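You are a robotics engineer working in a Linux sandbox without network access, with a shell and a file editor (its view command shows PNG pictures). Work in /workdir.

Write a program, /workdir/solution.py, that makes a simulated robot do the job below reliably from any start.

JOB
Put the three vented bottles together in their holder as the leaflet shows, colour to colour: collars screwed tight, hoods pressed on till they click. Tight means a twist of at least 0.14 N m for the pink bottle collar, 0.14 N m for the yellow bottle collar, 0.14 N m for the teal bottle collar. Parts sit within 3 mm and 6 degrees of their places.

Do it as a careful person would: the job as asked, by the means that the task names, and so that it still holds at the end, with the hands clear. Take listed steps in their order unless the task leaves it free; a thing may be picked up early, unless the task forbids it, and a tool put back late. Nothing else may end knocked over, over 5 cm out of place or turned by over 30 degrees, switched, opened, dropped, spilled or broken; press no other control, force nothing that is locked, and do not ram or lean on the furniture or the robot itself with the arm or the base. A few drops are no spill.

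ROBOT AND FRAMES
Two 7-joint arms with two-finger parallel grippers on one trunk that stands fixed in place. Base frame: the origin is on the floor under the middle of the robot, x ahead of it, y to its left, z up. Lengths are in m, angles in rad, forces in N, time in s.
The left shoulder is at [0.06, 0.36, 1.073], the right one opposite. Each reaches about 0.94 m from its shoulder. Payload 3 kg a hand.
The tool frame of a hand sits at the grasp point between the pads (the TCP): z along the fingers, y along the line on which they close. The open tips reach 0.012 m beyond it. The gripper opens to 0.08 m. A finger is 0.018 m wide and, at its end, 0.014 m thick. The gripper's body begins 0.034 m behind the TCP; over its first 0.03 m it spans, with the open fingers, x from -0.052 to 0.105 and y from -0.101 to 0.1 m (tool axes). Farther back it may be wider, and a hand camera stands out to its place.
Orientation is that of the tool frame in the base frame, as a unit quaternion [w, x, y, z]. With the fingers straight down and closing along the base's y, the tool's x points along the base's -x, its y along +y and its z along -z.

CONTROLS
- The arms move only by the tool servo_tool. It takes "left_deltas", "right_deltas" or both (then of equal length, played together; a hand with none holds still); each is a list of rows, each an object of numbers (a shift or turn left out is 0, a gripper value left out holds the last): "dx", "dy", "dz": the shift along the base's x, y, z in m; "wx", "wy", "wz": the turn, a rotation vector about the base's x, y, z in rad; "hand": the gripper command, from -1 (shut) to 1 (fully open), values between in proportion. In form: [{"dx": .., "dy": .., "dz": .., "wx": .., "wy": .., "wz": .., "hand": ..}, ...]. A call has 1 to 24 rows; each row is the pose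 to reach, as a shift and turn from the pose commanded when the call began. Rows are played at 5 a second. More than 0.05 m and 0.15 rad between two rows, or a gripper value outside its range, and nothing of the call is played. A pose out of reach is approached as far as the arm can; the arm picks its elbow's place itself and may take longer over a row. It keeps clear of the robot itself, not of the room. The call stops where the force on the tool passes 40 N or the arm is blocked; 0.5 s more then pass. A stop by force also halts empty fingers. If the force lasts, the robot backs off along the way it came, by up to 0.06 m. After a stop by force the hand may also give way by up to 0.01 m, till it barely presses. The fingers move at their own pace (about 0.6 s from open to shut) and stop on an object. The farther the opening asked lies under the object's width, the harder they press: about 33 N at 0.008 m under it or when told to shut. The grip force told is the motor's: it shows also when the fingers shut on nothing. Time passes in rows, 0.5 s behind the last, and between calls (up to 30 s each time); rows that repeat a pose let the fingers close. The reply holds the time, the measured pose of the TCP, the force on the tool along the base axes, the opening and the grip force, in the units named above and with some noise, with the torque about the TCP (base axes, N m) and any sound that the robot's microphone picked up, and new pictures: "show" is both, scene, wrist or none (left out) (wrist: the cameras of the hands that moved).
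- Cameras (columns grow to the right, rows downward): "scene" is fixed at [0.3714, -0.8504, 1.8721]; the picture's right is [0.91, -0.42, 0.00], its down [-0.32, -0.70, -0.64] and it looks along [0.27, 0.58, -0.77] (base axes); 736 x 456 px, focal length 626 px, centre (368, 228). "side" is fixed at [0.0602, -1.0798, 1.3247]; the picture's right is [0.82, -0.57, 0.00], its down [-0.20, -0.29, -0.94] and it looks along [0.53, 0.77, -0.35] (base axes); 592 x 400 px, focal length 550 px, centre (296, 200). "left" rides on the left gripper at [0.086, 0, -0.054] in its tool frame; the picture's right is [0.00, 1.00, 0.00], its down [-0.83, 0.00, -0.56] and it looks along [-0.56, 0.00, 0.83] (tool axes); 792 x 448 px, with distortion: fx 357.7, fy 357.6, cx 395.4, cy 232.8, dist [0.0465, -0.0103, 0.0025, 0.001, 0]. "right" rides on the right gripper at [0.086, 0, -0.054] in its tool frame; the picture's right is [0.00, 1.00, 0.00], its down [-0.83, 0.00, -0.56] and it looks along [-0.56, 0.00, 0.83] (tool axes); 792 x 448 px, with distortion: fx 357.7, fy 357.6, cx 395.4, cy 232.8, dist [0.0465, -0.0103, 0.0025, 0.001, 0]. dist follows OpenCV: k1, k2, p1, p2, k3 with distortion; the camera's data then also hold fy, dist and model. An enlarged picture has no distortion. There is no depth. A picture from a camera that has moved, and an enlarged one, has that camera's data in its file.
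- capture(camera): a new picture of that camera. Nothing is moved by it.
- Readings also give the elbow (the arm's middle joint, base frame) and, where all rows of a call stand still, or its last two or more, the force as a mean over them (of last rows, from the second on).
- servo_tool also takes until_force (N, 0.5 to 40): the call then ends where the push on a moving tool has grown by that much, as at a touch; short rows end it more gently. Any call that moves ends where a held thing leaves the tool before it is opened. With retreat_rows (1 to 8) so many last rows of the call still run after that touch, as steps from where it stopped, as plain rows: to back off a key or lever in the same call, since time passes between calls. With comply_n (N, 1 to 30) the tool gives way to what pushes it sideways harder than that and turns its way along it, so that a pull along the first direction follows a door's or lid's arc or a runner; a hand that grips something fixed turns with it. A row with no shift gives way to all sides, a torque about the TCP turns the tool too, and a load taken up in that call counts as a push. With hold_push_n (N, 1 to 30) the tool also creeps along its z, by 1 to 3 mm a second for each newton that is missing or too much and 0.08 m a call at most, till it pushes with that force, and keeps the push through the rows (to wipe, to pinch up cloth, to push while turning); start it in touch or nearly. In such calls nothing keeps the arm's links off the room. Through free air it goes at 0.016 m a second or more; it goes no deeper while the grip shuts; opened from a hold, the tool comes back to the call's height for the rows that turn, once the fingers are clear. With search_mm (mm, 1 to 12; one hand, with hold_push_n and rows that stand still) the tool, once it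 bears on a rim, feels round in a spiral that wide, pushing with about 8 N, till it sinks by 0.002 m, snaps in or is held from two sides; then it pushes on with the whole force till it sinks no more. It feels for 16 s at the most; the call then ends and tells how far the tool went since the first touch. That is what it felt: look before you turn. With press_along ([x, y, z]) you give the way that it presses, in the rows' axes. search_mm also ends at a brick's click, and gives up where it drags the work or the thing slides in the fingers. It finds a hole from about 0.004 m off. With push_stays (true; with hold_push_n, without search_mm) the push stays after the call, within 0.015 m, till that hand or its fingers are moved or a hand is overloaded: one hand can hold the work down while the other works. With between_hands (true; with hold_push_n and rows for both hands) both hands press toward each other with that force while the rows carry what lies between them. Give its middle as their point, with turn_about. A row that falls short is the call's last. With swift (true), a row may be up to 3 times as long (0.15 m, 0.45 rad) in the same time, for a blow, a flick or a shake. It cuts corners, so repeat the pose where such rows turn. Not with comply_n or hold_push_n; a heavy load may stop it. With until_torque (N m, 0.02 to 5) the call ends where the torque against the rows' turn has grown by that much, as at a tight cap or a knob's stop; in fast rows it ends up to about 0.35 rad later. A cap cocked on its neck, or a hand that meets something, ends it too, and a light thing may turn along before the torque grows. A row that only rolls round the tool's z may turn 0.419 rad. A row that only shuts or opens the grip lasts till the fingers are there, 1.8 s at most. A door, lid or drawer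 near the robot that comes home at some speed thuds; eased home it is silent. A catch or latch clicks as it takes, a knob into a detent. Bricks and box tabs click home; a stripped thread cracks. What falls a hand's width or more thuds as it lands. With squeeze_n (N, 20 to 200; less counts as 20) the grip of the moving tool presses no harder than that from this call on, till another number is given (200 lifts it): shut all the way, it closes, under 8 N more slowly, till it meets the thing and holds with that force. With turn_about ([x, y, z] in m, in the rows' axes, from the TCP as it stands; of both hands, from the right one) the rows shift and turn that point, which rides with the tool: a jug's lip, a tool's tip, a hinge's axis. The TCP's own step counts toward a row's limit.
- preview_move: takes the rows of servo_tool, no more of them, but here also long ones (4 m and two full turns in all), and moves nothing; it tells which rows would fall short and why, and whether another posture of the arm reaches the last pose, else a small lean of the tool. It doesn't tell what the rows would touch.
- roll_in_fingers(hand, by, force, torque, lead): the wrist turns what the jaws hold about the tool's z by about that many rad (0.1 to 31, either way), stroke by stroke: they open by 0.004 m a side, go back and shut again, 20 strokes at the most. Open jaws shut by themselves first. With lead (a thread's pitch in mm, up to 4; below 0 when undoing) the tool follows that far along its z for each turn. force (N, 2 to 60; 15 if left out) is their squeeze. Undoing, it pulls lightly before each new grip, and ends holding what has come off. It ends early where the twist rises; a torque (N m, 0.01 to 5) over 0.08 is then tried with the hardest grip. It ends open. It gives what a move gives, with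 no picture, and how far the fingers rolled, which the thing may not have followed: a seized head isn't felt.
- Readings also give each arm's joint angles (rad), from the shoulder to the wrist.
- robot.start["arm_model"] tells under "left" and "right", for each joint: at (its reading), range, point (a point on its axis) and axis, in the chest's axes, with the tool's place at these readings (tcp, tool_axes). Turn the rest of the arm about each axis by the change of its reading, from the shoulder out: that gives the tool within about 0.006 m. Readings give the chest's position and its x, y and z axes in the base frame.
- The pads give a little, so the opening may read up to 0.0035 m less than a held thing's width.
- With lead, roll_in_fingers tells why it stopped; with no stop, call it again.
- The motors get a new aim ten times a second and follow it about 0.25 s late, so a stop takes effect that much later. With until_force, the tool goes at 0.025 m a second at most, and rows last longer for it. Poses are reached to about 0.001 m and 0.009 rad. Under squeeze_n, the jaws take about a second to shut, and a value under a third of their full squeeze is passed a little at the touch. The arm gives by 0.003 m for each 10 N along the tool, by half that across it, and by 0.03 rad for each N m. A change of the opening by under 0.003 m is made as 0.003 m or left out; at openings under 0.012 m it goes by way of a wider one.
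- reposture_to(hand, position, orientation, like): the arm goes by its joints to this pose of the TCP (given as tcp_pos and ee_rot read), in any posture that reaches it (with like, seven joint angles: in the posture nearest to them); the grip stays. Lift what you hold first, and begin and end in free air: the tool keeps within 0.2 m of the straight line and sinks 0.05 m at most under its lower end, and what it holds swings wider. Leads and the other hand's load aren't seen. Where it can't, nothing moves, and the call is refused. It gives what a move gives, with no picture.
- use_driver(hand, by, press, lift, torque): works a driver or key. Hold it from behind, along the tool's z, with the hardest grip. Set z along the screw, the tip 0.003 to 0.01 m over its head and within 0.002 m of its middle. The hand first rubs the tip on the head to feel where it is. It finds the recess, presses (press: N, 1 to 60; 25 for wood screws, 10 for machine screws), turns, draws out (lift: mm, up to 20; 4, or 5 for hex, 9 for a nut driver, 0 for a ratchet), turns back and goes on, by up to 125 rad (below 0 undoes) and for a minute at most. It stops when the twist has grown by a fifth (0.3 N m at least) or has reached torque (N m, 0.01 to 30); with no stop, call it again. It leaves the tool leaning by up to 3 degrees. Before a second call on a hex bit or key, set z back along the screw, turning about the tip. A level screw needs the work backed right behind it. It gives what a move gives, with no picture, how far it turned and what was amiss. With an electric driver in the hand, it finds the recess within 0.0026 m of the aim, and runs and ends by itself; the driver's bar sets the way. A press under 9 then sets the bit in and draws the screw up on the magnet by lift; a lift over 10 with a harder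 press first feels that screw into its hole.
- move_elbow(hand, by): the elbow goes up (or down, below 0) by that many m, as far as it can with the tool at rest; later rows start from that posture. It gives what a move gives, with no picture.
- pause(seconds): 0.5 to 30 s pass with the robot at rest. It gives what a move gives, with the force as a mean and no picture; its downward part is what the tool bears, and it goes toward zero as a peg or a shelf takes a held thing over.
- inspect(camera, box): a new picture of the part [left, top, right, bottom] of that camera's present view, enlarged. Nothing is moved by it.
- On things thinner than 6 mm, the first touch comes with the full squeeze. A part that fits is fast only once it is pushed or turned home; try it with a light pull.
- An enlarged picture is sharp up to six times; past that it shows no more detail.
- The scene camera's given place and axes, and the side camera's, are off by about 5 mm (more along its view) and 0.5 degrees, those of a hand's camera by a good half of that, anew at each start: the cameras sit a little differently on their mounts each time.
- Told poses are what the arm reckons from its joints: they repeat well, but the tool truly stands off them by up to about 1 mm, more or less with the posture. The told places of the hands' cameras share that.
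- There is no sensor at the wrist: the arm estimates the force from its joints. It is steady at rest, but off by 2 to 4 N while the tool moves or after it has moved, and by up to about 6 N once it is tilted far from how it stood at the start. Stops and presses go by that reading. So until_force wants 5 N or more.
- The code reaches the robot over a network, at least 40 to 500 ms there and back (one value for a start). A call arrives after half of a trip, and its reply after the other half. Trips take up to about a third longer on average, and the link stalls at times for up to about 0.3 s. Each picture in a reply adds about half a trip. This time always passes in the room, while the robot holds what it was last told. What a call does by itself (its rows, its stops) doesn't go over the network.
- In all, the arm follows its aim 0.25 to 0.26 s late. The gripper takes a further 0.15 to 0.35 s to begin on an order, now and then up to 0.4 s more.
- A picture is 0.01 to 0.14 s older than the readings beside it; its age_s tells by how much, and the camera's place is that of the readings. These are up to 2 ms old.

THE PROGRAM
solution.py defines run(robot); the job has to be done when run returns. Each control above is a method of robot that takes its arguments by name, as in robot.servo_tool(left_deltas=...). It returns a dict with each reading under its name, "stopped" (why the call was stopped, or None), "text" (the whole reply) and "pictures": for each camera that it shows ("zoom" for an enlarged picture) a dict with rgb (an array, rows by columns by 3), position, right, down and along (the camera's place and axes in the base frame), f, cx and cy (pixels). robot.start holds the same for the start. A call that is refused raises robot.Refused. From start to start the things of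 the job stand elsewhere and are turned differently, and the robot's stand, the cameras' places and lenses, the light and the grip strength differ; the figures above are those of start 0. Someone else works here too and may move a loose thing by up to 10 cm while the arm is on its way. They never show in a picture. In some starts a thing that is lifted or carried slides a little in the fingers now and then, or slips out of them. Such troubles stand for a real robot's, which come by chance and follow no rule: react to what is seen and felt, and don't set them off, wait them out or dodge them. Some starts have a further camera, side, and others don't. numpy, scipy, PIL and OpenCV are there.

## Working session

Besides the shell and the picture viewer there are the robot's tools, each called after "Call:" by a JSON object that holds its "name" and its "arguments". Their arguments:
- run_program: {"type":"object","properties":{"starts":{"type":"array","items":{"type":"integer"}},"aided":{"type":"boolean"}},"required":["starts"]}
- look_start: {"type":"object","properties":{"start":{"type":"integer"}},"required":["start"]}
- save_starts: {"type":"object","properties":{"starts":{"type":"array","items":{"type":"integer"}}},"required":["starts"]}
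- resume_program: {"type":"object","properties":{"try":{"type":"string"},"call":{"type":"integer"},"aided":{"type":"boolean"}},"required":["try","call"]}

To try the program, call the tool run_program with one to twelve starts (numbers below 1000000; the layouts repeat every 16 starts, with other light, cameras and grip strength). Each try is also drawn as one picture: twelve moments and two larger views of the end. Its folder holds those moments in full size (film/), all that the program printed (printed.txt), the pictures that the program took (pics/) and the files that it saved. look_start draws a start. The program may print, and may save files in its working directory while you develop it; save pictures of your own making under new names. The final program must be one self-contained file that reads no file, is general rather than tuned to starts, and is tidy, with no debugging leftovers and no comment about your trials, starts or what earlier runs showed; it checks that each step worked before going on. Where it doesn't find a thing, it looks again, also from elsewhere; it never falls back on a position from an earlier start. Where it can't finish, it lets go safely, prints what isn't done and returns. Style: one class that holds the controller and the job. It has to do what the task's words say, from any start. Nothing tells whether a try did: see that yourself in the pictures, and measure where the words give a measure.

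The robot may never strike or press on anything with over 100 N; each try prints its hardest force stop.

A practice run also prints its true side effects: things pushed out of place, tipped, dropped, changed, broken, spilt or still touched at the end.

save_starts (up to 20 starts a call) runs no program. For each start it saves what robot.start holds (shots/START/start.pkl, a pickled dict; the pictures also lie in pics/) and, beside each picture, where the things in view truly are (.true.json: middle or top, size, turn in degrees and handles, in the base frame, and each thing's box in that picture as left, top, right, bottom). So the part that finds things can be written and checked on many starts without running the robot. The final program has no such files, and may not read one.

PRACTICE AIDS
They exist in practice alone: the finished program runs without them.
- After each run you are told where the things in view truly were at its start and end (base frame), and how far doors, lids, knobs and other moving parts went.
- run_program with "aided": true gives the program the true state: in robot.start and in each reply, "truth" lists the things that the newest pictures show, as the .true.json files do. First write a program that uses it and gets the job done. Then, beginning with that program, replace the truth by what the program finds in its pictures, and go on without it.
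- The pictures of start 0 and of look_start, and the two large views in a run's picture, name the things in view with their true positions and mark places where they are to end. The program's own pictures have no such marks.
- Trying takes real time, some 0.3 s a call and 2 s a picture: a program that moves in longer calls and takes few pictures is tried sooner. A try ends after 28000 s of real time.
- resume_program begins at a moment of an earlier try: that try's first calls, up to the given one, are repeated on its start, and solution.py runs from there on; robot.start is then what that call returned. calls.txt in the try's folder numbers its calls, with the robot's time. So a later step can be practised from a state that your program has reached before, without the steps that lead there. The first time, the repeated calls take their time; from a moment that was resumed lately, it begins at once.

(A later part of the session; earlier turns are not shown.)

```bash
cd /workdir/dev; cat vision.py
```

```text
    # ---------------------------------------------------------------- pictures

    def look(self, hand):
        """Take a picture with a hand's camera."""
        reply = self.robot.capture(camera=hand)
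        self.readings.update(reply)
        return self.read_view(hand, reply["pictures"][hand])

    def read_view(self, hand, picture):
        """Balance a picture's colours, and note its camera and where the fingers hide it."""
        rgb = cv2.GaussianBlur(picture["rgb"].astype(np.float32), (0, 0), 0.7) + 0.5
        logs = np.log(rgb[::4, ::4].reshape(-1, 3))
        green = logs[:, 1] - logs[:, ::2].mean(axis=1)
        table = ((green > 0.08) & (green < 0.3) & (np.abs(logs[:, 0] - logs[:, 2]) < 0.4)
                 & (logs[:, 1] > np.log(50)) & (logs[:, 1] < np.log(240)))
        if table.mean() > 0.08:
            tint = np.exp(np.median(logs[table] - logs[table, 1:2], axis=0))
            self.gains[hand] = (TABLE_TINT / tint).astype(np.float32)
        balanced = rgb * self.gains[hand]
        burnt = (rgb.min(axis=2) > 210) & (np.ptp(rgb, axis=2) < np.ptp(balanced, axis=2))
        rgb = np.where(burnt[..., None], rgb, balanced)
        view = Record(hand=hand, tool=self.pose(hand), rgb=rgb, hsv=cv2.cvtColor(rgb, cv2.COLOR_RGB2HSV), maps={},
                      told=(np.array(picture["position"]),
                            np.array([picture[name] for name in ("right", "down", "along")]).T),
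                      focal=np.array([picture["f"], picture.get("fy", picture["f"])]),
                      centre=np.array([picture["cx"], picture["cy"]]),
                      dist=np.array(picture.get("dist", np.zeros(5))),
                      clear=np.zeros(rgb.shape[:2], np.float32))
        self.mount(view, self.mounts[hand])
        view.clear[2:-2, 2:-2] = 1
        point, axes = view.tool
        for side in (-1, 1):
            finger = np.array([(x, side * (self.opening(hand) / 2 + y), z) for x in (-0.0095, 0.0095)
                               for z, inner, outer in ((0.012, 0, 0.015), (-0.01, 0, 0.018), (-0.036, 0.012, 0.042))
                               for y in (inner, outer)])
            pixels = self.project(view, point + finger @ axes.T)
            cv2.fillConvexPoly(view.clear, cv2.convexHull(pixels.astype(np.int32)), 0)
        return view

    @staticmethod
    def mount(view, error):
        """Place a view's camera, given how far it is shifted and turned on its mount."""
        origin, axes = view.told
        view.origin, view.axes = origin + axes @ error[:3], axes @ Rotation.from_rotvec(error[3:]).as_matrix()

    @staticmethod
    def project(view, points):
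        local = (points - view.origin) @ view.axes
        x, y = np.moveaxis(np.clip(local[..., :2] / np.maximum(local[..., 2:], 0.01), -1.6, 1.6), -1, 0)
        k1, k2, p1, p2, k3 = view.dist
        square = x * x + y * y
        scale = 1 + square * (k1 + square * (k2 + square * k3))
        return view.centre + view.focal * np.stack(
            [x * scale + 2 * p1 * x * y + p2 * (square + 2 * x * x),
             y * scale + 2 * p2 * x * y + p1 * (square + 2 * y * y)], axis=-1)

    @staticmethod
    def cast(view, pixels, height):
        """Where the rays through pixels meet a level plane."""
        plain = cv2.undistortPoints(((pixels - view.centre) / view.focal)[:, None], np.eye(3), view.dist)[:, 0]
        rays = np.c_[plain, np.ones(len(plain))] @ view.axes.T
        return view.origin + rays * (height - view.origin[2]) / np.minimum(rays[:, 2:], -0.05)

    @staticmethod
    def sample(image, pixels):
        return cv2.remap(image, np.atleast_3d(pixels - 0.5).astype(np.float32), None, cv2.INTER_LINEAR)

    def tint_maps(self, view, tint):
        """How well each pixel fits a colour, from 0 to 1; for cream also with the glare added."""
        if tint == "tray":
            return [1 - self.tint_maps(view, "table")[0]]
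        names = ("cream", "pale") if tint == "cream" else (tint,)
        hue, saturation, value = np.moveaxis(view.hsv, -1, 0)
        for name in names:
            if name not in view.maps:
                view.maps[name] = np.max(
                    [np.interp(hue, hues, (0, 1, 1, 0)) * np.interp(saturation, saturations, (0, 1, 1, 0))
                     * np.interp(value, values, (0, 1)) for hues, saturations, values in TINTS[name]],
                    axis=0).astype(np.float32)
        return [view.maps[name] for name in names]

    # ------------------------------------------------------------ model fitting

    @staticmethod
    def frame(axis):
        """Axes whose z is the given direction."""
        across = np.cross(np.eye(3)[np.argmin(np.abs(axis))], axis)
        across /= np.linalg.norm(across)
        return np.array([across, np.cross(axis, across), axis]).T

    @staticmethod
    def lathe(profile, turns=np.linspace(0, 2 * np.pi, 48, endpoint=False)):
        return np.concatenate([np.c_[r * np.cos(turns), r * np.sin(turns), np.full(len(turns), z)]
                               for r, z in profile])

    @staticmethod
    def tint_of(thing):
        return {"vent": "blue", "teat": "cream", "tray": "tray"}.get(thing.kind, thing.colour)

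    def loops(self, view, thing):
        """The closed outlines that a thing shows in a view, each with its colour."""
        tint, loops = self.tint_of(thing), []
        if thing.kind == "tray":
            solids = [np.array([(x * (thing.size[0] / 2 - a), y * (thing.size[1] / 2 - b), z)
                                for x in (-1, 1) for y in (-1, 1) for a, b in ((0, 0.008), (0.008, 0))
                                for z in (0, TRAY_RIM)])]
        else:
            solids = [self.lathe(piece) for piece in PROFILES[thing.kind]]
        if thing.kind == "vent" and thing.bare:
            solids += [self.lathe(piece) for piece in PROFILES["tube"]]
        if thing.kind == "hood" and thing.well:
            drop = PARTS["hood"].seat - PARTS["collar"].seat + COLLAR_TRAVEL
            solids.append(self.lathe(PROFILES["collar"][0]) - drop * UP)
        if thing.kind == "bottle":
            x, y, _ = (view.origin - thing.at) @ thing.axes
            half = np.arccos(min(BAND[0][0] / np.hypot(x, y), 0.9))
            turns = np.arctan2(y, x) + np.linspace(-half, half, 25)
            band = np.r_[self.lathe(BAND[:1], turns), self.lathe(BAND[1:], turns[::-1])]
            loops, tint = [(thing.at + band @ thing.axes.T, tint)], "glass"
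        for solid in solids:
            points = thing.at + solid @ thing.axes.T
            hull = cv2.convexHull(self.project(view, points).astype(np.float32), returnPoints=False)
            loops.append((points[hull[:, 0]], tint))
        return loops

    def outline(self, view, thing):
        """Points along a thing's outer outline, with their pixels, outward normals and colour."""
        loops = [(points, self.project(view, points), tint) for points, tint in self.loops(view, thing)]
        for points, pixels, tint in loops:
            edges = np.roll(pixels, -1, axis=0) - pixels
            lengths = np.linalg.norm(edges, axis=1) + 1e-9
            ends = np.cumsum(lengths)
            marks = np.arange(0.5, ends[-1], max(3.0, ends[-1] / 150))
            index = np.searchsorted(ends, marks)
            share = (1 - (ends[index] - marks) / lengths[index])[:, None]
            spots = points[index] * (1 - share) + np.roll(points, -1, axis=0)[index] * share
            sense = np.sign(cv2.contourArea(pixels.astype(np.float32), oriented=True))
            normals = sense * edges[index, ::-1] * (1, -1) / lengths[index, None]
            places = self.project(view, spots)
            outer = np.ones(len(spots), bool)
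            for _, other, other_tint in loops:
                if other is not pixels and other_tint == tint:
                    contour = other.astype(np.float32)
                    outer &= np.array([cv2.pointPolygonTest(contour, place.tolist(), False) < 0
                                       for place in places + 1.5 * normals], bool)
            if outer.any():
                yield spots[outer], places[outer], normals[outer], tint

    def edges(self, view, places, normals, tint, reach, ringed=False):
        """Along each normal, the distance to where the colour ends; NaN where it doesn't.

        A ringed patch ends where it turns dark, not at the far side of its ring."""
        offsets = np.arange(-reach - 3, reach + 3.1, 0.5)
        lines = places[:, None] + offsets[:, None] * normals[:, None]
        clear = self.sample(view.clear, lines) > 0.99
        sides = np.array([[1, 1, 1, 1, 1, 0, 0, 0, -1, -1, -1, -1, -1]], np.float32) / 5
        step = np.max([cv2.filter2D(self.sample(match, lines), -1, sides)
                       for match in self.tint_maps(view, tint)], axis=0)
        step *= cv2.erode(clear.astype(np.float32), np.ones_like(sides, np.uint8)) * (np.abs(offsets) <= reach)
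        slope = np.gradient(self.sample(view.rgb, lines), axis=1)
        slope = np.linalg.norm(np.minimum(slope, 0) if ringed else slope, axis=2)
        best = np.argmax(step * np.sqrt(slope) * np.exp(-0.5 * (offsets / reach) ** 2), axis=1)
        found = offsets[best]
        for _ in range(3):
            weights = slope ** 3 * np.exp(-0.5 * ((offsets - found[:, None]) / 1.2) ** 2) + 1e-9
            found = weights @ offsets / weights.sum(axis=1)
        found[step[np.arange(len(best)), best] < 0.35] = np.nan
        return found, clear[:, np.abs(offsets) <= 3].all(axis=1)

    def hidden(self, view, points, thing):
        """Which points of a thing the rack's plate or a bottle in the holder hides from a view."""
        def crossing(height):
            share = (TABLE + height - points[:, 2:]) / (view.origin[2] - points[:, 2:])
            return points + share * (view.origin - points), share[:, 0] > 0.01

        hidden = np.zeros(len(points), bool)
        if self.rack:
            places, above = crossing(RACK_TOP - RACK_PLATE / 2)
            hidden |= above & self.is_over(places, self.rack, np.add(RACK_SIZE, 0.006))
        for bottle in self.parts:
            if bottle.well and bottle.kind == "bottle" and np.linalg.norm((bottle.at - thing.at)[:2]) > 0.02:
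                for height in np.arange(HOLDER_TOP, PARTS["teat"].seat, 0.012):
                    places, above = crossing(height)
                    hidden |= above & (np.linalg.norm((places - bottle.at)[:, :2], axis=1) < 0.024)
        return hidden

    def fit(self, views, thing, freedom, reach=12):
        """A copy of the thing, moved till its outline lies on the edges seen.

        Each row of freedom is a shift, a turn and a squash between the jaws that it may undergo,
        sized as likely. The copy tells how much of its outline is in view (seen) and how much
        of that lies on an edge (support)."""
        first, thing = thing, Record(**vars(thing))
        jaw = views[0].tool[1][:, 1]
        amounts = np.zeros(len(freedom))
        thing.seen = thing.support = 0.0
        for width in np.geomspace(reach, 2.5, 5).round():
            rows, misses, main, seen = [], [], [], []
            for view in views:
                for spots, places, normals, tint in self.outline(view, thing):
                    found, clear = self.edges(view, places, normals, tint, width, thing.kind == "dot")
                    shifted = self.project(view, spots[:, None] + 1e-4 * np.eye(3))
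                    pull, arms = np.einsum("nij,nj->ni", shifted - places[:, None], normals) / 1e-4, spots - thing.at
                    rows.append(np.c_[pull, np.cross(arms, pull), (pull @ jaw) * (arms @ jaw)] @ freedom.T)
                    hidden = self.hidden(view, spots, thing)
                    misses.append(np.where(hidden, np.nan, found))
                    main.append(np.full(len(found), tint != "glass"))
                    seen.append(clear & ~hidden)
            if not rows:
                return thing
            rows, misses, main, seen = map(np.concatenate, (rows, misses, main, seen))
            valid, change = np.isfinite(misses), np.zeros(len(freedom))
            for scale in np.geomspace(width / 2, max(width / 8, 0.5), 4):
                weighted = rows[valid].T * 0.2 / (1 + ((misses - rows @ change)[valid] / scale) ** 2)
                change = np.linalg.solve(weighted @ rows[valid] + np.eye(len(freedom)),
                                         weighted @ misses[valid] - amounts)
            amounts += change
            motion = amounts @ freedom
            thing.at = first.at + motion[:3]
            thing.axes = ((np.eye(3) + motion[6] * np.outer(jaw, jaw))
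                          @ Rotation.from_rotvec(motion[3:6]).as_matrix() @ first.axes)
        on_edge = np.abs(np.where(valid, misses - rows @ change, 9)) < 1.3
        thing.seen = (main & seen).sum() / max(main.sum(), 1)
        thing.support = (main & seen & on_edge).sum() / max((main & seen).sum(), 10)
        return thing

    @staticmethod
    def freedom(level=0.0, height=0.0, lean=0.0, spin=0.0, squash=0.0):
        """The likely shifts and turns along the base's axes, as rows for fit."""
        sizes = np.array([level, level, height, lean, lean, spin, squash])
        return np.diag(sizes)[sizes > 0]

    @staticmethod
    def thing(kind, colour, at, axes=np.eye(3)):
        """A thing at a pose. well: the stack that it is on; fast: it is home there;
        bare: it is held or lies, so that all of it shows; astray: its place is in doubt."""
        return Record(kind=kind, colour=colour, at=np.array(at, float), axes=axes,
                      well=None, fast=False, bare=False, astray=False, clicked=False, turned=0.0, tries=0)

    def blobs(self, view, tint, known=()):
        """Middle and area, in pixels, of each patch of a colour outside the known things."""
        free, moments = view.clear.copy(), []
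        for thing in known:
            for points, loop_tint in self.loops(view, thing):
                if loop_tint == tint:
                    contour = self.project(view, points).astype(np.int32)
                    cv2.polylines(cv2.fillPoly(free, [contour], 0), [contour], True, 0, 7)
        for match in self.tint_maps(view, tint):
            mask = (match * free > 0.5).astype(np.uint8)
            for operation in (cv2.MORPH_OPEN, cv2.MORPH_CLOSE):
                mask = cv2.morphologyEx(mask, operation, np.ones((3, 3), np.uint8))
            moments += map(cv2.moments, cv2.findContours(mask, cv2.RETR_EXTERNAL, cv2.CHAIN_APPROX_SIMPLE)[0])
        return [(np.array([m["m10"], m["m01"]]) / m["m00"] + 0.5, m["m00"]) for m in moments if m["m00"] > 60]

    def lay_on(self, view, thing, middle):
        """Slide a thing level till its coloured patch is centred on a pixel; returns its area."""
        height = thing.at[2] + 0.02
        thing.at[:2] = self.cast(view, middle[None], height)[0, :2]
        for _ in range(3):
            loops = [self.project(view, points) for points, tint in self.loops(view, thing) if tint != "glass"]
            moments = max((cv2.moments(loop.astype(np.float32)) for loop in loops), key=lambda m: m["m00"])
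            centre = np.array([moments["m10"], moments["m01"]]) / max(moments["m00"], 1e-6)
            there, here = self.cast(view, np.array([middle, centre]), height)
            thing.at += there - here
        return moments["m00"]

    def likeness(self, views, thing):
        """A fit's support, with what its outline can't tell: the dark of an open end, the edge of glass."""
        cues = []
        for view in views:
            for radius, height, facing in MOUTHS.get(thing.kind, ()):
                if facing * thing.axes[:, 2] @ (view.origin - thing.at) > 0.05:
                    rings = [thing.at + self.lathe([(radius + step, height)]) @ thing.axes.T for step in (-0.0015, 0.0015)]
                    inner, outer = self.sample(view.hsv, self.project(view, np.array(rings)))[..., 2]
                    cues.append(np.mean(outer > 1.2 * inner) - 0.35)
            for _, places, normals, tint in self.outline(view, thing) if thing.kind == "bottle" else ():
                if tint == "glass":
                    across = self.sample(view.rgb, places[:, None] + np.c_[[-2.5, -1, 1, 2.5]] * normals[:, None])
                    steps = np.abs(np.log((across[:, 2:] + 1) / (across[:, :2] + 1))).max(axis=(1, 2))
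                    cues.append(np.mean(steps > 0.1) - 0.5)
        return thing.support * np.sqrt(thing.seen) + 0.6 * sum(cues) / len(views)

    def sightings(self, view, models):
        """For each patch of the models' colour, the upright model that explains it."""
        found = []
        for middle, area in self.blobs(view, self.tint_of(models[0])):
            fits = []
            for model in models:
                guess = self.thing(model.kind, model.colour, model.at)
                if (0.3 < area / max(self.lay_on(view, guess, middle), 1) < 2.2
                        and np.linalg.norm(guess.at - view.origin) < 0.65
                        and (guess.kind == "dot" or self.in_workspace(guess.at))):
                    fits.append(self.fit([view], guess, self.freedom(0.015, 0.0015), 10))
            best = max(fits, key=lambda guess: self.likeness([view], guess), default=None)
            if best and best.support > 0.55 and best.seen > 0.5:
                found.append(best)
        return found

    def fit_any_way(self, views, part, patch):
        """The pose, turned any way round, in which a part with its coloured patch there best explains the views."""
        middle, toward = PARTS[part.kind].middle, np.mean([view.origin for view in views], axis=0) - patch

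        def fit(centre, axis, reach):
            model = self.thing(part.kind, part.colour, centre - middle * axis, self.frame(axis))
            model.bare = True
            found = self.fit(views, model, self.freedom(0.008, 0.008, 0.2, 0.2), reach)
            found.likeness = self.likeness(views, found) - (self.body(found)[:, 2].min() < TABLE - 0.008)
            return found

        fits = []
        for lean in np.linspace(0, np.pi, 7):
            for heading in np.linspace(0, 2 * np.pi, max(round(10 * np.sin(lean)), 1), endpoint=False):
                axis = np.array([np.cos(heading) * np.sin(lean), np.sin(heading) * np.sin(lean), np.cos(lean)])
                outward = toward - axis * (axis @ toward)
                fits.append(fit(patch - 0.018 * (part.kind == "bottle") * outward / np.linalg.norm(outward), axis, 14))
        best = sorted(fits, key=lambda found: -found.likeness)[:4]
        return max((fit(found.at + middle * found.axes[:, 2], way * found.axes[:, 2], 8)
                    for found in best for way in (1, -1)), key=lambda found: found.likeness)
```

```bash
cd /workdir/dev; cat survey.py
```

```text
    # ------------------------------------------------------------ finding things

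    def view_of(self, hand, target, distance, yaw=0.0, tilt=-0.1, lowest=TRAVEL):
        """Take a picture of a point from about that distance, or as near as the arm can come."""
        axes = self.attitude(yaw, tilt)
        point = target - axes @ (CAMERA_AT + distance * CAMERA_AIM)
        point[0], point[2] = max(point[0], 0.33), max(point[2], TABLE + lowest)
        while self.slack(hand, point, axes) < 0.02:
            point[:2] += 0.01 * (self.shoulder[hand] - point)[:2]
        self.take_turn(hand)
        self.travel(hand, point, yaw, tilt, None if self.load else 0.08)
        return self.look(hand)

    def on_holder(self, back, left, height, holder=None):
        """A point given in the holder's own axes."""
        x, y, yaw = self.holder if holder is None else holder
        c, s = np.cos(yaw), np.sin(yaw)
        return np.array([x + c * back - s * left, y + s * back + c * left, TABLE + height])

    def dot(self, colour, holder=None):
        return self.on_holder(-DOT_FRONT, self.slots[colour], HOLDER_TOP, holder)

    def seat(self, kind, well):
        return self.on_holder(WELL_BACK, self.slots[well], PARTS[kind].seat)

    def place_holder(self, holder):
        """Note where the holder is; what stands in it goes along."""
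        for part in self.parts:
            if part.well:
                slot = WELL_BACK, self.slots[part.well], 0.0
                part.at = part.at + self.on_holder(*slot, holder) - self.on_holder(*slot)
        self.holder = holder

    def spot_holder(self, view):
        """Find the holder by its row of three dots; says whether it is in this view."""
        dots = [self.sightings(view, [self.thing("dot", colour, (TABLE + HOLDER_TOP) * UP)]) for colour in COLOURS]
        for row in sorted(product(*dots), key=lambda row: -sum(dot.support for dot in row)):
            right, middle, left = sorted(row, key=lambda dot: dot.at[1])
            line = left.at - right.at
            if (min(dot.support for dot in row) > 0.8 and abs(np.linalg.norm(line) - 2 * WELL_PITCH) < 0.012
                    and np.linalg.norm((left.at + right.at) / 2 - middle.at) < 0.006):
                yaw = np.arctan2(-line[0], line[1])
                self.place_holder(np.r_[middle.at[:2] + DOT_FRONT * np.array([np.cos(yaw), np.sin(yaw)]), yaw])
                self.slots = {left.colour: WELL_PITCH, middle.colour: 0.0, right.colour: -WELL_PITCH}
                return True
        return False

    def find_holder(self):
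        for x, y in ((0.68, 0.05), (0.8, 0.0), (0.55, 0.0), (0.68, -0.2), (0.68, 0.25)):
            for hand in HANDS:
                if self.spot_holder(self.view_of(hand, np.array([x, y, TABLE]), 0.4)):
                    return
        raise Setback("the holder is not to be seen")

    def dots_in(self, view, reach=12):
        """The holder's dots that show whole in a view, near where they are expected."""
        fits = [self.fit([view], self.thing("dot", colour, self.dot(colour)), self.freedom(0.01), reach)
                for colour in COLOURS]
        return [dot for dot in fits if dot.seen > 0.9 and dot.support > 0.7]

    def track_holder(self, view):
        """Bring the holder's place up to date from a view; says whether that worked."""
        dots = self.dots_in(view)
        if not dots or len(dots) == 1 and np.linalg.norm(dots[0].at - self.dot(dots[0].colour)) > 0.006:
            return self.spot_holder(view)

        def misses(holder):
            return np.concatenate([(self.dot(dot.colour, holder) - dot.at)[:2] for dot in dots]
                                  + [0.02 * (holder - self.holder)[2:]])

        self.place_holder(least_squares(misses, self.holder).x)
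        return True

    def calibrate(self, hand):
        """Find how a hand's camera sits on its mount, from the dots seen in several poses."""
        target, marks = self.on_holder(-DOT_FRONT, 0, HOLDER_TOP), []
        across = 0.7 * self.bearing(hand, target)
        for distance, yaw, tilt in ((0.3, 0, 0), (0.17, 0, 0), (0.2, across - 1.1, 0), (0.2, across + 1.1, 0),
                                    (0.2, 0, -0.45), (0.23, 0, 0.35)):
            view = self.view_of(hand, target, distance, yaw, tilt, lowest=0.13)
            marks += [(view, dot.colour, self.project(view, dot.at)) for dot in self.dots_in(view, 16)]

        def misses(state):
            pixels = []
            for view, colour, pixel in marks:
                self.mount(view, state[:6])
                pixels += list(self.project(view, self.dot(colour, state[6:9]) + state[9] * UP) - pixel)
            return np.r_[pixels, 200 * state[:3], 150 * state[3:6], 1200 * state[9]]

        result = least_squares(misses, np.r_[np.zeros(6), self.holder, 0.0], x_scale=0.003, loss="soft_l1")
        if len(marks) < 11 or np.percentile(np.abs(result.fun), 85) > 1.2:
            return False
        self.mounts[hand], self.holder = result.x[:6], result.x[6:9]
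        return True

    def ground(self, point):
        """Height of the holder's top, a tray's floor or the table at a place."""
        if self.is_over(point, self.footing(self.holder), HOLDER_SIZE):
            return TABLE + HOLDER_TOP
        return TABLE + TRAY_FLOOR * any(self.is_over(point, tray, tray.size) for tray in self.trays)

    def standing(self, kind, colour):
        """A part upright at the height of its place on the trays."""
        return self.thing(kind, colour, (TABLE + (RACK_TOP if kind == "vent" else TRAY_FLOOR)) * UP)

    def body(self, part):
        """Points all over a part."""
        pieces = PROFILES[part.kind] + (PROFILES["tube"] if part.kind == "vent" else [])
        return part.at + self.lathe(sum(pieces, [])) @ part.axes.T

    @staticmethod
    def lean(part):
        return np.arctan2(np.hypot(*part.axes[:2, 2]), part.axes[2, 2])

    @staticmethod
    def footing(place):
        """A frame on the table top, from x, y and yaw."""
        return Record(at=np.r_[place[:2], TABLE], axes=Rotation.from_rotvec(place[2] * UP).as_matrix())

    @staticmethod
    def is_over(points, frame, size):
        return (np.abs((points - frame.at) @ frame.axes)[..., :2] < np.divide(size, 2)).all(axis=-1)

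    def in_workspace(self, point):
        """Whether a part can be at this place; the leaflet's drawings don't count."""
        back, left, _ = (point - self.layout.at) @ self.layout.axes
        return back < LEAFLET_BACK or abs(left) > LEAFLET_WIDTH / 2 + 0.6 * back

    def standing_parts(self, view):
        """All the parts that a view shows upright on the table or in the rack."""
        groups = [[self.standing(kind, colour) for kind in ("bottle", "collar", "hood")] for colour in COLOURS]
        groups += [[self.standing("vent", None)], [self.standing("teat", None)]]
        found, kept = [part for models in groups for part in self.sightings(view, models)
                       if not self.is_over(part.at, self.footing(self.holder), HOLDER_SIZE)], []
        for part in sorted(found, key=lambda part: -part.support):
            part.pixel = self.project(view, part.at + (0.058 if part.kind == "bottle" else 0.01) * UP)
            if all(np.linalg.norm(part.pixel - other.pixel) > 12 for other in kept):
                kept.append(part)
        return kept

    def find_parts(self):
        """Look over both trays, from more places while something is missing."""
        views, sightings = [], []
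        tour = [("left", 0.29, 0.38, 0.0), ("left", 0.2, 0.38, 0.3), ("right", -0.3, 0.38, 0.0),
                ("right", -0.33, 0.33, 0.4), ("right", -0.26, 0.28, -0.3), ("left", 0.3, 0.3, -0.5),
                ("left", 0.0, 0.42, 0.0), ("left", 0.42, 0.42, 0.0), ("right", -0.45, 0.42, 0.0),
                ("right", -0.25, 0.26, 1.2), ("right", -0.25, 0.26, -1.0)]
        for hand, left, distance, yaw in tour:
            views.append(self.view_of(hand, self.on_holder(-0.03, left, 0.02), distance, yaw))
            sightings += self.standing_parts(views[-1])
            self.parts = []
            for part in sorted(sightings, key=lambda part: -sum(
                    other.support * other.seen for other in sightings
                    if other.kind == part.kind and np.linalg.norm(other.at - part.at) < 0.015) - part.support):
                twins = [other for other in self.parts if (other.kind, other.colour) == (part.kind, part.colour)]
                if (len(twins) < (1 if part.colour else 3)
                        and all(np.linalg.norm(other.at - part.at) > 0.03 for other in self.parts)):
                    self.parts.append(part)
            if len(views) >= 4 and len(self.parts) == 3 * len(STEPS):
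                break
        self.find_trays(views)
        for (kinds, _), tray in zip(TRAYS, self.trays):
            for kind, (index, colour) in product(kinds, enumerate(COLOURS)):
                colour = None if kind in ("vent", "teat") else colour
                if sum((part.kind, part.colour) == (kind, colour) for part in self.parts) <= (0 if colour else index):
                    self.parts.append(self.thing(kind, colour, tray.at))
                    self.parts[-1].astray = True

    def find_trays(self, views):
        """Fit the trays round their parts; the rack runs through its vent tubes, its y toward the open tray."""
        trays = []
        for kinds, size in TRAYS:
            places = [part.at for part in self.parts if part.kind in kinds]
            if not places:
                raise Setback("a tray's parts are not to be seen")
            tray = self.thing("tray", None, np.r_[np.mean(places, axis=0)[:2], TABLE],
                              Rotation.from_rotvec(self.holder[2] * UP).as_matrix())
            tray.size = size
            for reach in (30, 8):
                tray = self.fit(views, tray, self.freedom(0.02, spin=0.1), reach)
            trays.append(tray)
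        self.trays = trays
        across = trays[0].axes[:, 1]
        sides = [(part.at - trays[0].at) @ across for part in self.parts if part.kind == "vent"]
        if not sides:
            raise Setback("the vent tubes are not to be seen")
        side = np.median(sides)
        self.rack = Record(at=trays[0].at + side * across, axes=trays[0].axes * (-np.sign(side), -np.sign(side), 1))

    def track_trays(self, view):
        """Bring the places of the trays up to date from a wide view; the rack goes along with its tray."""
        for tray in self.trays:
            found = self.fit([view], tray, self.freedom(0.005, spin=0.02), 24)
            if found.seen > 0.3 and found.support > 0.8:
                if tray is self.trays[0]:
                    turn = found.axes @ tray.axes.T
                    self.rack = Record(at=found.at + turn @ (self.rack.at - tray.at), axes=turn @ self.rack.axes)
                tray.at, tray.axes = found.at, found.axes

    def survey(self):
        self.find_holder()
        for hand in HANDS:
            for _ in range(3):
                if self.calibrate(hand):
                    break
                self.find_holder()
            else:
                raise Setback(f"the {hand} camera can't be calibrated")
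        self.layout = self.footing(self.holder)
        self.find_parts()

    def spot(self, view, part, reach=12):
        """Refine a loose part's place from a close view; says whether it is there, as far as that shows."""
        if part.bare:
            found = self.fit([view], part, self.freedom(0.005, 0.0005, 0.01, 0.1), reach)
        else:
            found = self.settle([view], part, reach)
        if found.support < 0.5 or found.support * found.seen < 0.22:
            return found.seen < 0.35
        part.at, part.axes = found.at, found.axes
        return True

    def settle(self, views, part, reach):
        """Fit an upright part, at the height of the floor that it turns out to stand on."""
        found = self.fit(views, part, self.freedom(0.008), reach)
        if found.kind != "vent" and not found.well and found.at[2] != self.ground(found.at):
            found.at[2] = self.ground(found.at)
            found = self.fit(views, found, self.freedom(0.005), 8)
        return found

    def strangers(self, view, part):
        """The patches of a part's colour that no thing of known place explains."""
        known = [self.thing("dot", colour, self.dot(colour)) for colour in COLOURS]
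        known += [other for other in self.parts if not other.astray]
        return self.blobs(view, self.tint_of(part), known)

    def candidates(self, view, part):
        """The pixels at which a view may show a part that is astray, likeliest first, and how it would stand there."""
        rated = []
        for middle, area in self.strangers(view, part):
            upright = self.standing(part.kind, part.colour)
            share = area / max(self.lay_on(view, upright, middle), 1)
            if 0.12 < share < 5 and np.linalg.norm(upright.at - view.origin) < 0.6 and self.in_workspace(upright.at):
                fallen = self.fit_any_way([view], part, self.cast(view, middle[None], TABLE + 0.03)[0])
                rating = max(self.likeness([view], self.settle([view], upright, 12)), fallen.likeness)
                if rating > 0.45:
                    rated.append((rating, middle, upright))
        return [option[1:] for option in sorted(rated, key=lambda option: -option[0])]

    def view_under_rack(self, point, swing):
        """Look under the rack's plate from the open side of its tray."""
        x, y, _ = -self.rack.axes[:, 1]
        return self.view_of(self.nearer(self.rack.at), point, 0.33, np.arctan2(y, x) + swing, 0.5)

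    def nearer(self, point):
        return min(HANDS, key=lambda hand: np.linalg.norm(self.shoulder[hand] - point))

    def identify(self, view, pixel, upright):
        """Look at a patch from other sides till a pose of the part explains two views."""
        aim, yaw = self.cast(view, pixel[None], TABLE + 0.03)[0], self.angles(view.hand)[0]
        ray = np.concatenate([self.cast(view, pixel[None], TABLE + height) for height in np.arange(0.008, 0.14, 0.002)])
        for swing in (1.0, -1.0) if yaw < 0.3 else (-1.0, -2.0):
            if self.ways_out(upright):
                second = self.view_under_rack(aim, 0.3 * swing)
            else:
                second = self.view_of(self.nearer(aim), aim, 0.24, np.clip(yaw, -0.5, 0.8) + swing, 0.1)
            views, pixels = [view, second], [middle for middle, _ in self.strangers(second, upright)]
            if not pixels:
                continue
            gaps = np.linalg.norm(self.project(second, ray)[:, None] - pixels, axis=2).min(axis=1)
            patch = ray[gaps.argmin()]
            if self.ground(patch) > TABLE + TRAY_RIM:
                upright.at = np.r_[patch[:2], self.ground(patch)]
            fallen, found = self.fit_any_way(views, upright, patch), self.settle(views, upright, 14)
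            if found.support < 0.6 or self.likeness(views, found) < fallen.likeness - 0.12:
                found = fallen
            self.note("guess", found=found, goal=upright.at, at=found.at, like=self.likeness(views, found))
            if found.support > 0.6 and self.likeness(views, found) > 0.6 and self.in_workspace(found.at):
                return found
        return None

    def search_views(self, point):
        """Views round a place, under the rack and then all over the table."""
        point = np.r_[point[:2], TABLE + 0.02]
        yield self.view_of(self.nearer(point), point, 0.3)
        if np.linalg.norm(point - self.rack.at) < 0.25:
            yield self.view_under_rack(self.rack.at + 0.015 * UP, 0.0)
        for yaw in (0.9, -0.9):
            yield self.view_of(self.nearer(point), point, 0.28, yaw)
        for (back, yaw), left in product(((-0.06, 0.0), (0.08, 0.6), (-0.1, -0.6)), (0.3, 0.0, -0.3)):
            target = self.layout.at + self.layout.axes @ (back, left * np.copysign(1, point[1]), 0.02)
            yield self.view_of(self.nearer(target), target, 0.4, yaw)

    def recheck(self, view):
        """After a fall: follow the loose parts that a view shows, and doubt those that are gone."""
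        for part in self.parts:
            if part.astray or part.well and (part.kind not in LAID_ON or part is not self.stack(part.well)[-1]):
                continue
            if self.fit([view], part, self.freedom(1e-4), 4).seen > 0.9:
                found = Record(**vars(part))
                if not self.spot(view, found, 16) or found.at[2] > TABLE + 0.07 and np.linalg.norm(found.at - part.at) > 0.004:
                    part.astray, part.well, part.fast = True, None, False
                    self.note("doubt", kind=part.kind, colour=part.colour)
                elif np.linalg.norm(found.at - part.at) > 0.004:
                    part.at, part.axes = found.at, found.axes

    def relocate(self, part):
        """Search for a part, starting from its last known place."""
        for view in self.search_views(part.at):
            self.track_holder(view)
            self.track_trays(view)
            if self.fell:
                self.fell = False
                self.recheck(view)
            for pixel, upright in self.candidates(view, part)[:3]:
                found = self.identify(view, pixel, upright)
                if found:
                    part.at, part.axes, part.bare, part.astray = found.at, found.axes, found.bare, False
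                    return True
        return False
```

```bash
cd /workdir/dev; cat plan.py
```

```text
    # ---------------------------------------------------------------- planning

    def stack(self, well):
        return sorted((part for part in self.parts if part.well == well), key=lambda part: STEPS.index(part.kind))

    def obstacles(self, skip=()):
        """All that stands about, as rounded boxes: x, y, yaw, half sizes, radius, bottom, top."""
        def box(frame, along, across, half_x, half_y, bottom, top):
            x, y, _ = frame.at + frame.axes @ (along, across, 0)
            return x, y, np.arctan2(frame.axes[1, 0], frame.axes[0, 0]), half_x, half_y, 0, TABLE + bottom, TABLE + top

        holder = self.footing(self.holder)
        boxes = [box(holder, 0, 0, 2, 2, -1, 0), box(holder, 0, 0, *np.divide(HOLDER_SIZE, 2), -1, HOLDER_TOP)]
        boxes += [box(self.layout, LEAFLET_BACK + 0.12 + 0.03 * step, 0, 0.15, LEAFLET_WIDTH / 2, -1, 0.05 * step)
                  for step in range(1, 7)]
        for tray in self.trays:
            x, y = np.divide(tray.size, 2)
            boxes.append(box(tray, 0, 0, x, y, -1, TRAY_FLOOR - 0.001))
            for side in (-1, 1):
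                boxes += [box(tray, side * (x - 0.003), 0, 0.003, y, -1, TRAY_RIM),
                          box(tray, 0, side * (y - 0.003), x, 0.003, -1, TRAY_RIM)]
        x, y = np.divide(RACK_SIZE, 2)
        boxes.append(box(self.rack, 0, 0, x, y, RACK_TOP - RACK_PLATE, RACK_TOP))
        boxes += [box(self.rack, side * (x - 0.003), 0, 0.003, y, -1, RACK_TOP) for side in (-1, 1)]
        return np.concatenate([boxes] + [self.bulk(part) for part in self.parts
                                         if not part.astray and not any(part is other for other in skip)])

    def bulk(self, part):
        """The rounded boxes that a part takes up."""
        boxes, aslant = [], np.hypot(*part.axes[:2, 2])
        for radius, bottom, top in PARTS[part.kind].bulk:
            ends = part.at + np.outer((bottom, top), part.axes[:, 2])
            x, y, _ = ends[1] - ends[0]
            boxes.append((*ends.mean(axis=0)[:2], np.arctan2(y, x), np.hypot(x, y) / 2, 0, radius,
                          ends[:, 2].min() - radius * aslant, ends[:, 2].max() + radius * aslant))
        return np.array(boxes)

    @staticmethod
    @cache
    def hand_hull(gap):
        """Points on the fingers, body, camera and wrist, in tool axes."""
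        points = [(x, side * (gap / 2 + y * (0.014 + 0.75 * max(-0.007 - z, 0))), z)
                  for side in (-1, 1) for x in (-0.009, 0.009) for y in (0, 0.5, 1)
                  for z in np.linspace(0.012, -0.03, 8)]
        points += [(x, y, -0.034) for x in np.linspace(-0.03, 0.03, 5) for y in np.linspace(-0.1, 0.1, 15)]
        points += [(x, 0, -0.034) for x in np.linspace(-0.025, 0.025, 11)]
        points += [(x, y, z) for x, z in ((-0.052, -0.043), (0.06, -0.036), (0.075, -0.036), (0.09, -0.036),
                                          (0.105, -0.036)) for y in np.linspace(-0.025, 0.025, 4)]
        points += [(x, y, -0.064) for x in (-0.052, 0.105) for y in (-0.025, 0, 0.025)]
        points += [(0.06 * np.cos(turn), 0.06 * np.sin(turn), z) for z in (-0.12, -0.18, -0.24) for turn in range(6)]
        return np.array(points)

    @staticmethod
    def clearance(points, boxes):
        """Least distance from the points to the boxes; negative inside one."""
        low, high = points.min(axis=0) - 0.05, points.max(axis=0) + 0.05
        reach = (np.hypot(boxes[:, 3], boxes[:, 4]) + boxes[:, 5])[:, None]
        near = ((boxes[:, :2] + reach > low[:2]) & (boxes[:, :2] - reach < high[:2])).all(axis=1)
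        x, y, yaw, half_x, half_y, radius, bottom, top = boxes[near].T
        dx, dy, z = points[:, :1] - x, points[:, 1:2] - y, points[:, 2:]
        along = np.abs(dx * np.cos(yaw) + dy * np.sin(yaw)) - half_x
        across = np.abs(dy * np.cos(yaw) - dx * np.sin(yaw)) - half_y
        aside = np.where((along < 0) & (across < 0), np.maximum(along, across),
                         np.hypot(np.maximum(along, 0), np.maximum(across, 0))) - radius
        return np.maximum(aside, np.maximum(z - top, bottom - z)).min(initial=1.0)

    def slack(self, hand, point, axes):
        """How far the arm is from full stretch in this pose."""
        lever = self.shoulder[hand] - point + WRIST_BACK * axes[:, 2]
        along = lever @ axes[:, 2]
        return ARM_LENGTH - np.hypot(np.linalg.norm(lever - along * axes[:, 2]) - WRIST_ASIDE, along)

    def can_turn(self, hand, point, yaw, tilt):
        """Whether the last joint allows this yaw; a hand that leans sideways turns part of the way by the others."""
        turn = yaw - self.bearing(hand, point)
        return YAW_RANGE[hand][0] - 0.02 < turn + 0.9 * tilt * np.sin(turn) < YAW_RANGE[hand][1] + 0.02

    def grasp_point(self, part, yaw, tilt):
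        """The TCP that puts the pads on a part's axis, their corners no lower along it than when upright."""
        axes, axis = self.attitude(yaw, tilt), part.axes[:, 2]
        height = PARTS[part.kind].grip + 0.006 * (abs(axis @ axes[:, 2]) - 1) + 0.009 * abs(axis @ axes[:, 0])
        return part.at + height * axis - 0.006 * axes[:, 2]

    def pose_cost(self, hand, point, axes, gap, boxes):
        """What speaks against a pose and the way to it along the fingers: stretch, tight places, failures."""
        slack = self.slack(hand, point, axes)
        if slack < 0.005:
            return np.inf
        hull = self.hand_hull(gap) @ axes.T + point
        room = self.clearance(np.concatenate([hull - back * axes[:, 2] for back in (0, 0.02, 0.045, 0.075)]), boxes)
        if room < 0.001:
            return np.inf
        return ((max(0.03 - slack, 0) / 0.018) ** 2 + (max(0.0065 - room, 0) / 0.003) ** 2
                + 3 * self.failures(hand, point, axes))

    def stance(self, hand, part, slant, boxes):
        """The best yaw and tilt in which a hand takes a part with its fingers aslant to the part's axis."""
        lean, heading = self.lean(part), np.arctan2(part.axes[1, 2], part.axes[0, 2])
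        low, high = self.bearing(hand, part.at) + np.array(YAW_RANGE[hand])
        if lean < 0.15:
            choices = [(yaw, slant) for yaw in np.arange(low, high + 0.01, 0.1)]
        else:
            choices = [(self.unwind(hand, part.at, heading), slant - lean),
                       (self.unwind(hand, part.at, heading + np.pi), slant + lean)]
        best = Record(cost=np.inf)
        for yaw, tilt in sorted(choices, key=lambda choice: abs(choice[0])):
            cost = 0.25 * abs(yaw) + 0.5 * (tilt / 0.26) ** 2
            if cost < best.cost and self.can_turn(hand, part.at, yaw, tilt) and abs(tilt) < 1.1:
                point = self.grasp_point(part, yaw, tilt)
                cost += self.pose_cost(hand, point, self.attitude(yaw, tilt), PARTS[part.kind].gap, boxes)
                if cost < best.cost:
                    best = Record(cost=cost, point=point, yaw=yaw, tilt=tilt)
        return best

    def plan(self, loose):
        """The next carry for these parts of a kind: straight to a well, or first to a place in between."""
        kind = loose[0].kind
        wells, spot = self.open_wells(kind), self.free_spot(kind)
        places = {index: (part, [part]) for index, part in enumerate(loose)}
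        places.update({well: (self.thing(kind, None, self.seat(kind, well)), self.stack(well)) for well in wells})
        places["spot"] = (self.thing(kind, None, spot), [])
        awkward = [index for index, part in enumerate(loose)
                   if self.ways_out(part) or self.lean(part) > (1.6 if kind == "vent" else 0.7)]

        @cache
        def stance(place, hand, slant):
            return self.stance(hand, places[place][0], slant, self.obstacles(places[place][1]))

        def carry(start, end):
            best = Record(cost=NO_WAY)
            for slant, hand in product(TILTS, () if start in awkward else HANDS):
                if 0.5 * (slant / 0.26) ** 2 < best.cost and stance(start, hand, slant).cost < best.cost:
                    pick, put = stance(start, hand, slant), stance(end, hand, slant)
                    if pick.cost + put.cost < best.cost:
                        best = Record(cost=pick.cost + put.cost, hand=hand, pick=pick, put=put,
                                      goal=places[end][0].at, well=None if end == "spot" else end)
            return best

        plans = {}
        for (index, part), well in product(enumerate(loose), wells):
            if part.colour in (None, well):
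                plan = carry(index, well)
                if plan.cost > 2.0 and np.linalg.norm(spot - part.at) > 0.01:
                    relay = carry(index, "spot")
                    relay.cost += carry("spot", well).cost + 2.0
                    plan = min(plan, relay, key=lambda option: option.cost)
                plan.part, plans[index, well] = part, plan
        count = len({well for _, well in plans}) if loose[0].colour else min(len(loose), len(wells))
        matchings = [[plans.get(pair) for pair in zip(order, chosen)]
                     for order in permutations(range(len(loose)), count) for chosen in permutations(wells, count)]
        matching = min((m for m in matchings if all(m)), key=lambda m: sum(plan.cost for plan in m))
        return min(matching, key=lambda option: option.cost)

    def open_wells(self, kind):
        """The wells that wait for a part of this kind."""
        return [well for well in COLOURS
                if [part.fast for part in self.stack(well)] == [True] * STEPS.index(kind)]

    def free_spot(self, kind=None, skip=()):
        """Where a part can wait: a vent in an empty hole of the rack, the others where both hands reach."""
        if kind == "vent":
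            holes = [self.rack.at + self.rack.axes @ (step * RACK_PITCH, 0, RACK_TOP) for step in (0, -1, 1)]
            return min(holes, key=lambda hole: sum(np.linalg.norm(part.at - hole) < 0.03 and not part.astray
                                                   for part in self.parts))
        boxes = self.obstacles(skip)
        spots = [self.layout.at + self.layout.axes @ (back, left, 0)
                 for back in (-0.125, -0.16) for left in np.linspace(-0.08, 0.08, 9)]
        return min(spots, key=lambda spot: abs(spot[1]) - 3 * spot[0]
                   - 100 * min(self.clearance(spot[None] + 0.003 * UP, boxes[boxes[:, 7] > TABLE + 0.004]), 0.05))

    def ways_out(self, part):
        """The shifts that free a part from under the rack's plate: into the tray, or out over its rim."""
        x, y, z = ((self.body(part) - self.rack.at) @ self.rack.axes).T
        edge, across = RACK_SIZE[1] / 2, self.rack.axes[:, 1]
        if z.max() > RACK_TOP + 0.004 or not ((np.abs(x) < RACK_SIZE[0] / 2) & (np.abs(y) < edge + 0.003)).any():
            return []
        return [(edge + 0.007 - y.min()) * across + 0.002 * UP, -(edge + 0.007 + y.max()) * across + 0.012 * UP]

    def grasps(self, part):
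        """The ways to pinch a part as it lies, the simplest first; slant is the tilt that would make it upright."""
        axis, body, options = part.axes[:, 2], self.body(part), []
        aslant, along = np.hypot(*axis[:2]), (body - part.at) @ axis
        heading = np.arctan2(*(axis if aslant > 0.1 else self.rack.axes[:, 1])[1::-1])
        places = [(rank, height, radius, depth, margin)
                  for rank, (height, radius) in enumerate(PARTS[part.kind].pinches)
                  for depth in np.arange(0.004, 0.0115 + 0.4 * radius, 0.003) for margin in (0.012, 0.007)]
        for hand, turn, tilt in product(HANDS, np.radians(range(0, 360, 15)), np.radians(range(-65, 46, 5))):
            yaw, skew = self.unwind(hand, part.at, heading + turn), abs(np.sin(turn)) * aslant
            if not self.can_turn(hand, part.at, yaw, tilt):
                continue
            ahead = self.attitude(yaw, tilt)[:, 2]
            slant = (tilt + np.copysign(self.lean(part), np.cos(turn)) + np.pi) % (2 * np.pi) - np.pi
            rear, overhang = (body @ ahead).min(), (along.min(), along.max())
            for rank, height, radius, depth, margin in places:
                point = part.at + height * axis - depth * ahead
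                gap = margin + 2 * radius * np.sqrt(1 - skew ** 2) + 2 * skew * max(abs(height - end) for end in overhang)
                if gap < 0.08 and point @ ahead - rear < 0.031:
                    cost = (0.5 * abs(tilt) + 0.15 * abs(yaw) + 0.3 * rank + (150 * depth) ** 2 + 12 * skew
                            + 300 * (0.012 - margin))
                    options.append(Record(part=part, hand=hand, point=point, yaw=yaw, tilt=tilt, slant=slant,
                                          height=height, depth=depth, gap=round(gap, 3), cost=cost))
        return sorted(options, key=lambda grasp: grasp.cost)

    def plan_draw(self, part):
        """How to pinch a part under the rack's plate and slide it out, all the way or part of it."""
        boxes, ways, best = self.obstacles([part]), self.ways_out(part), Record(cost=np.inf)
        for grasp in self.grasps(part):
            if grasp.cost > best.cost:
                break
            axes = self.attitude(grasp.yaw, grasp.tilt)
            start = grasp.cost + self.pose_cost(grasp.hand, grasp.point, axes, grasp.gap, boxes)
            for way, share in product(ways, (1.0, 0.6)):
                cost = start + 2 * (1 - share) + 40 * np.linalg.norm(way)
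                for step in (share, share / 2):
                    if cost < best.cost:
                        cost += self.pose_cost(grasp.hand, grasp.point + step * way, axes, grasp.gap, boxes) / 2
                if cost < best.cost:
                    best = Record(**{**vars(grasp), "cost": cost, "way": share * way})
        if best.cost == np.inf:
            part.astray = True
            raise Setback("no hand reaches it under the rack")
        return best

    def plan_release(self, grasp, spot, boxes, limit):
        """How to let go of a pinched part at a spot: so that it settles upright, lies better or at least lies free."""
        hand, kind, shape, best = grasp.hand, grasp.part.kind, PARTS[grasp.part.kind], None
        as_it_is = (np.degrees(self.lean(grasp.part)),) if np.linalg.norm(spot - grasp.part.at) > 0.06 else ()
        for degrees in shape.rights + shape.rests + as_it_is:
            lean, lying = np.copysign(np.radians(degrees), grasp.slant), degrees not in shape.rights
            tilt, axis = grasp.slant - lean, np.array([np.sin(lean), 0.0, np.cos(lean)])
            axes, body = self.attitude(0.0, tilt), self.body(self.thing(kind, None, np.zeros(3), self.frame(axis)))
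            reach = grasp.height * axis - grasp.depth * axes[:, 2] - (body[:, 0].mean(), 0, body[:, 2].min())
            drop = max(0.005 - (self.hand_hull(grasp.gap) @ axes[2]).min() - reach[2], 0.0)
            if (not -1.5 < tilt < 1.0 or drop > (0.002 if kind == "bottle" else 0.006 if lying else 0.025)
                    or abs(lean) > self.lean(grasp.part) + 0.4):
                continue
            for turn in np.arange(*YAW_RANGE[hand], 0.2):
                yaw, outward = self.bearing(hand, spot) + turn, np.cos(turn) * np.sign(tilt)
                cost = (2 * abs(lean) + 80 * drop + 0.1 * abs(yaw) + tilt ** 2 * (1.3 - outward)
                        + lying * (8 + np.cos(turn) * np.sign(lean)))
                if cost < limit and (abs(tilt) < 1.05 or outward > 0.6):
                    point = spot + reach[0] * np.array([np.cos(yaw), np.sin(yaw), 0.0]) + (reach[2] + drop) * UP
                    cost += self.pose_cost(hand, point, self.attitude(yaw, tilt), grasp.gap, boxes)
                    if cost < limit:
                        limit, best = cost, Record(cost=cost, point=point, yaw=yaw, tilt=tilt, spot=spot, degrees=degrees)
        return best

    def plan_righting(self, part):
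        """How to bring a fallen or hemmed-in part to the free spot; if no hand gets at it, a neighbour goes first."""
        loose = [other for other in self.parts if other is part or not (
            other.well or other.astray or other.kind == "vent" or self.ways_out(other))]
        for mover in sorted(loose, key=lambda other: np.linalg.norm(other.at - part.at)):
            if self.clearance(self.body(part), self.bulk(mover)) > 0.035:
                continue
            boxes, spot, best = self.obstacles([mover]), self.free_spot(skip=[mover]), Record(cost=NO_WAY)
            for grasp in self.grasps(mover):
                if grasp.cost > best.cost:
                    break
                cost = grasp.cost + self.pose_cost(grasp.hand, grasp.point, self.attitude(grasp.yaw, grasp.tilt),
                                                   grasp.gap, boxes)
                if cost < best.cost:
                    release = self.plan_release(grasp, spot, boxes, best.cost - cost)
                    if release:
                        best = Record(**{**vars(grasp), "cost": cost + release.cost, "release": release})
            if best.cost < NO_WAY:
                return best
        part.astray = True
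        raise Setback("no hand gets at it")

    def plan_strokes(self, collar):
        """Hand, tilt and range of yaw for the longest easy strokes round a collar."""
        boxes, best = self.obstacles(self.stack(collar.well)), Record(cost=np.inf)
        for tilt, hand in product(np.radians([0, 3, 6, 9, 12, 16, 20]), HANDS):
            if 8 * tilt + 1 > best.cost:
                break
            yaws = self.bearing(hand, collar.at) + np.arange(YAW_RANGE[hand][0], YAW_RANGE[hand][1] + 0.01, 0.1)
            costs = np.array([self.pose_cost(hand, self.grasp_point(collar, yaw, tilt), self.attitude(yaw, tilt),
                                             PARTS["collar"].gap, boxes) for yaw in yaws])
            for low in range(len(yaws)):
                for high in range(low + 6, min(low + 27, len(yaws))):
                    cost = (costs[low:high + 1].max() + 8 * tilt + 3.0 / (yaws[high] - yaws[low])
                            + 0.2 * abs(yaws[high] + yaws[low]))
                    if cost < best.cost:
                        best = Record(cost=cost, hand=hand, tilt=tilt, start=yaws[high], end=yaws[low])
        if best.cost == np.inf:
            raise Setback("no hand can turn it")
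        return best
```

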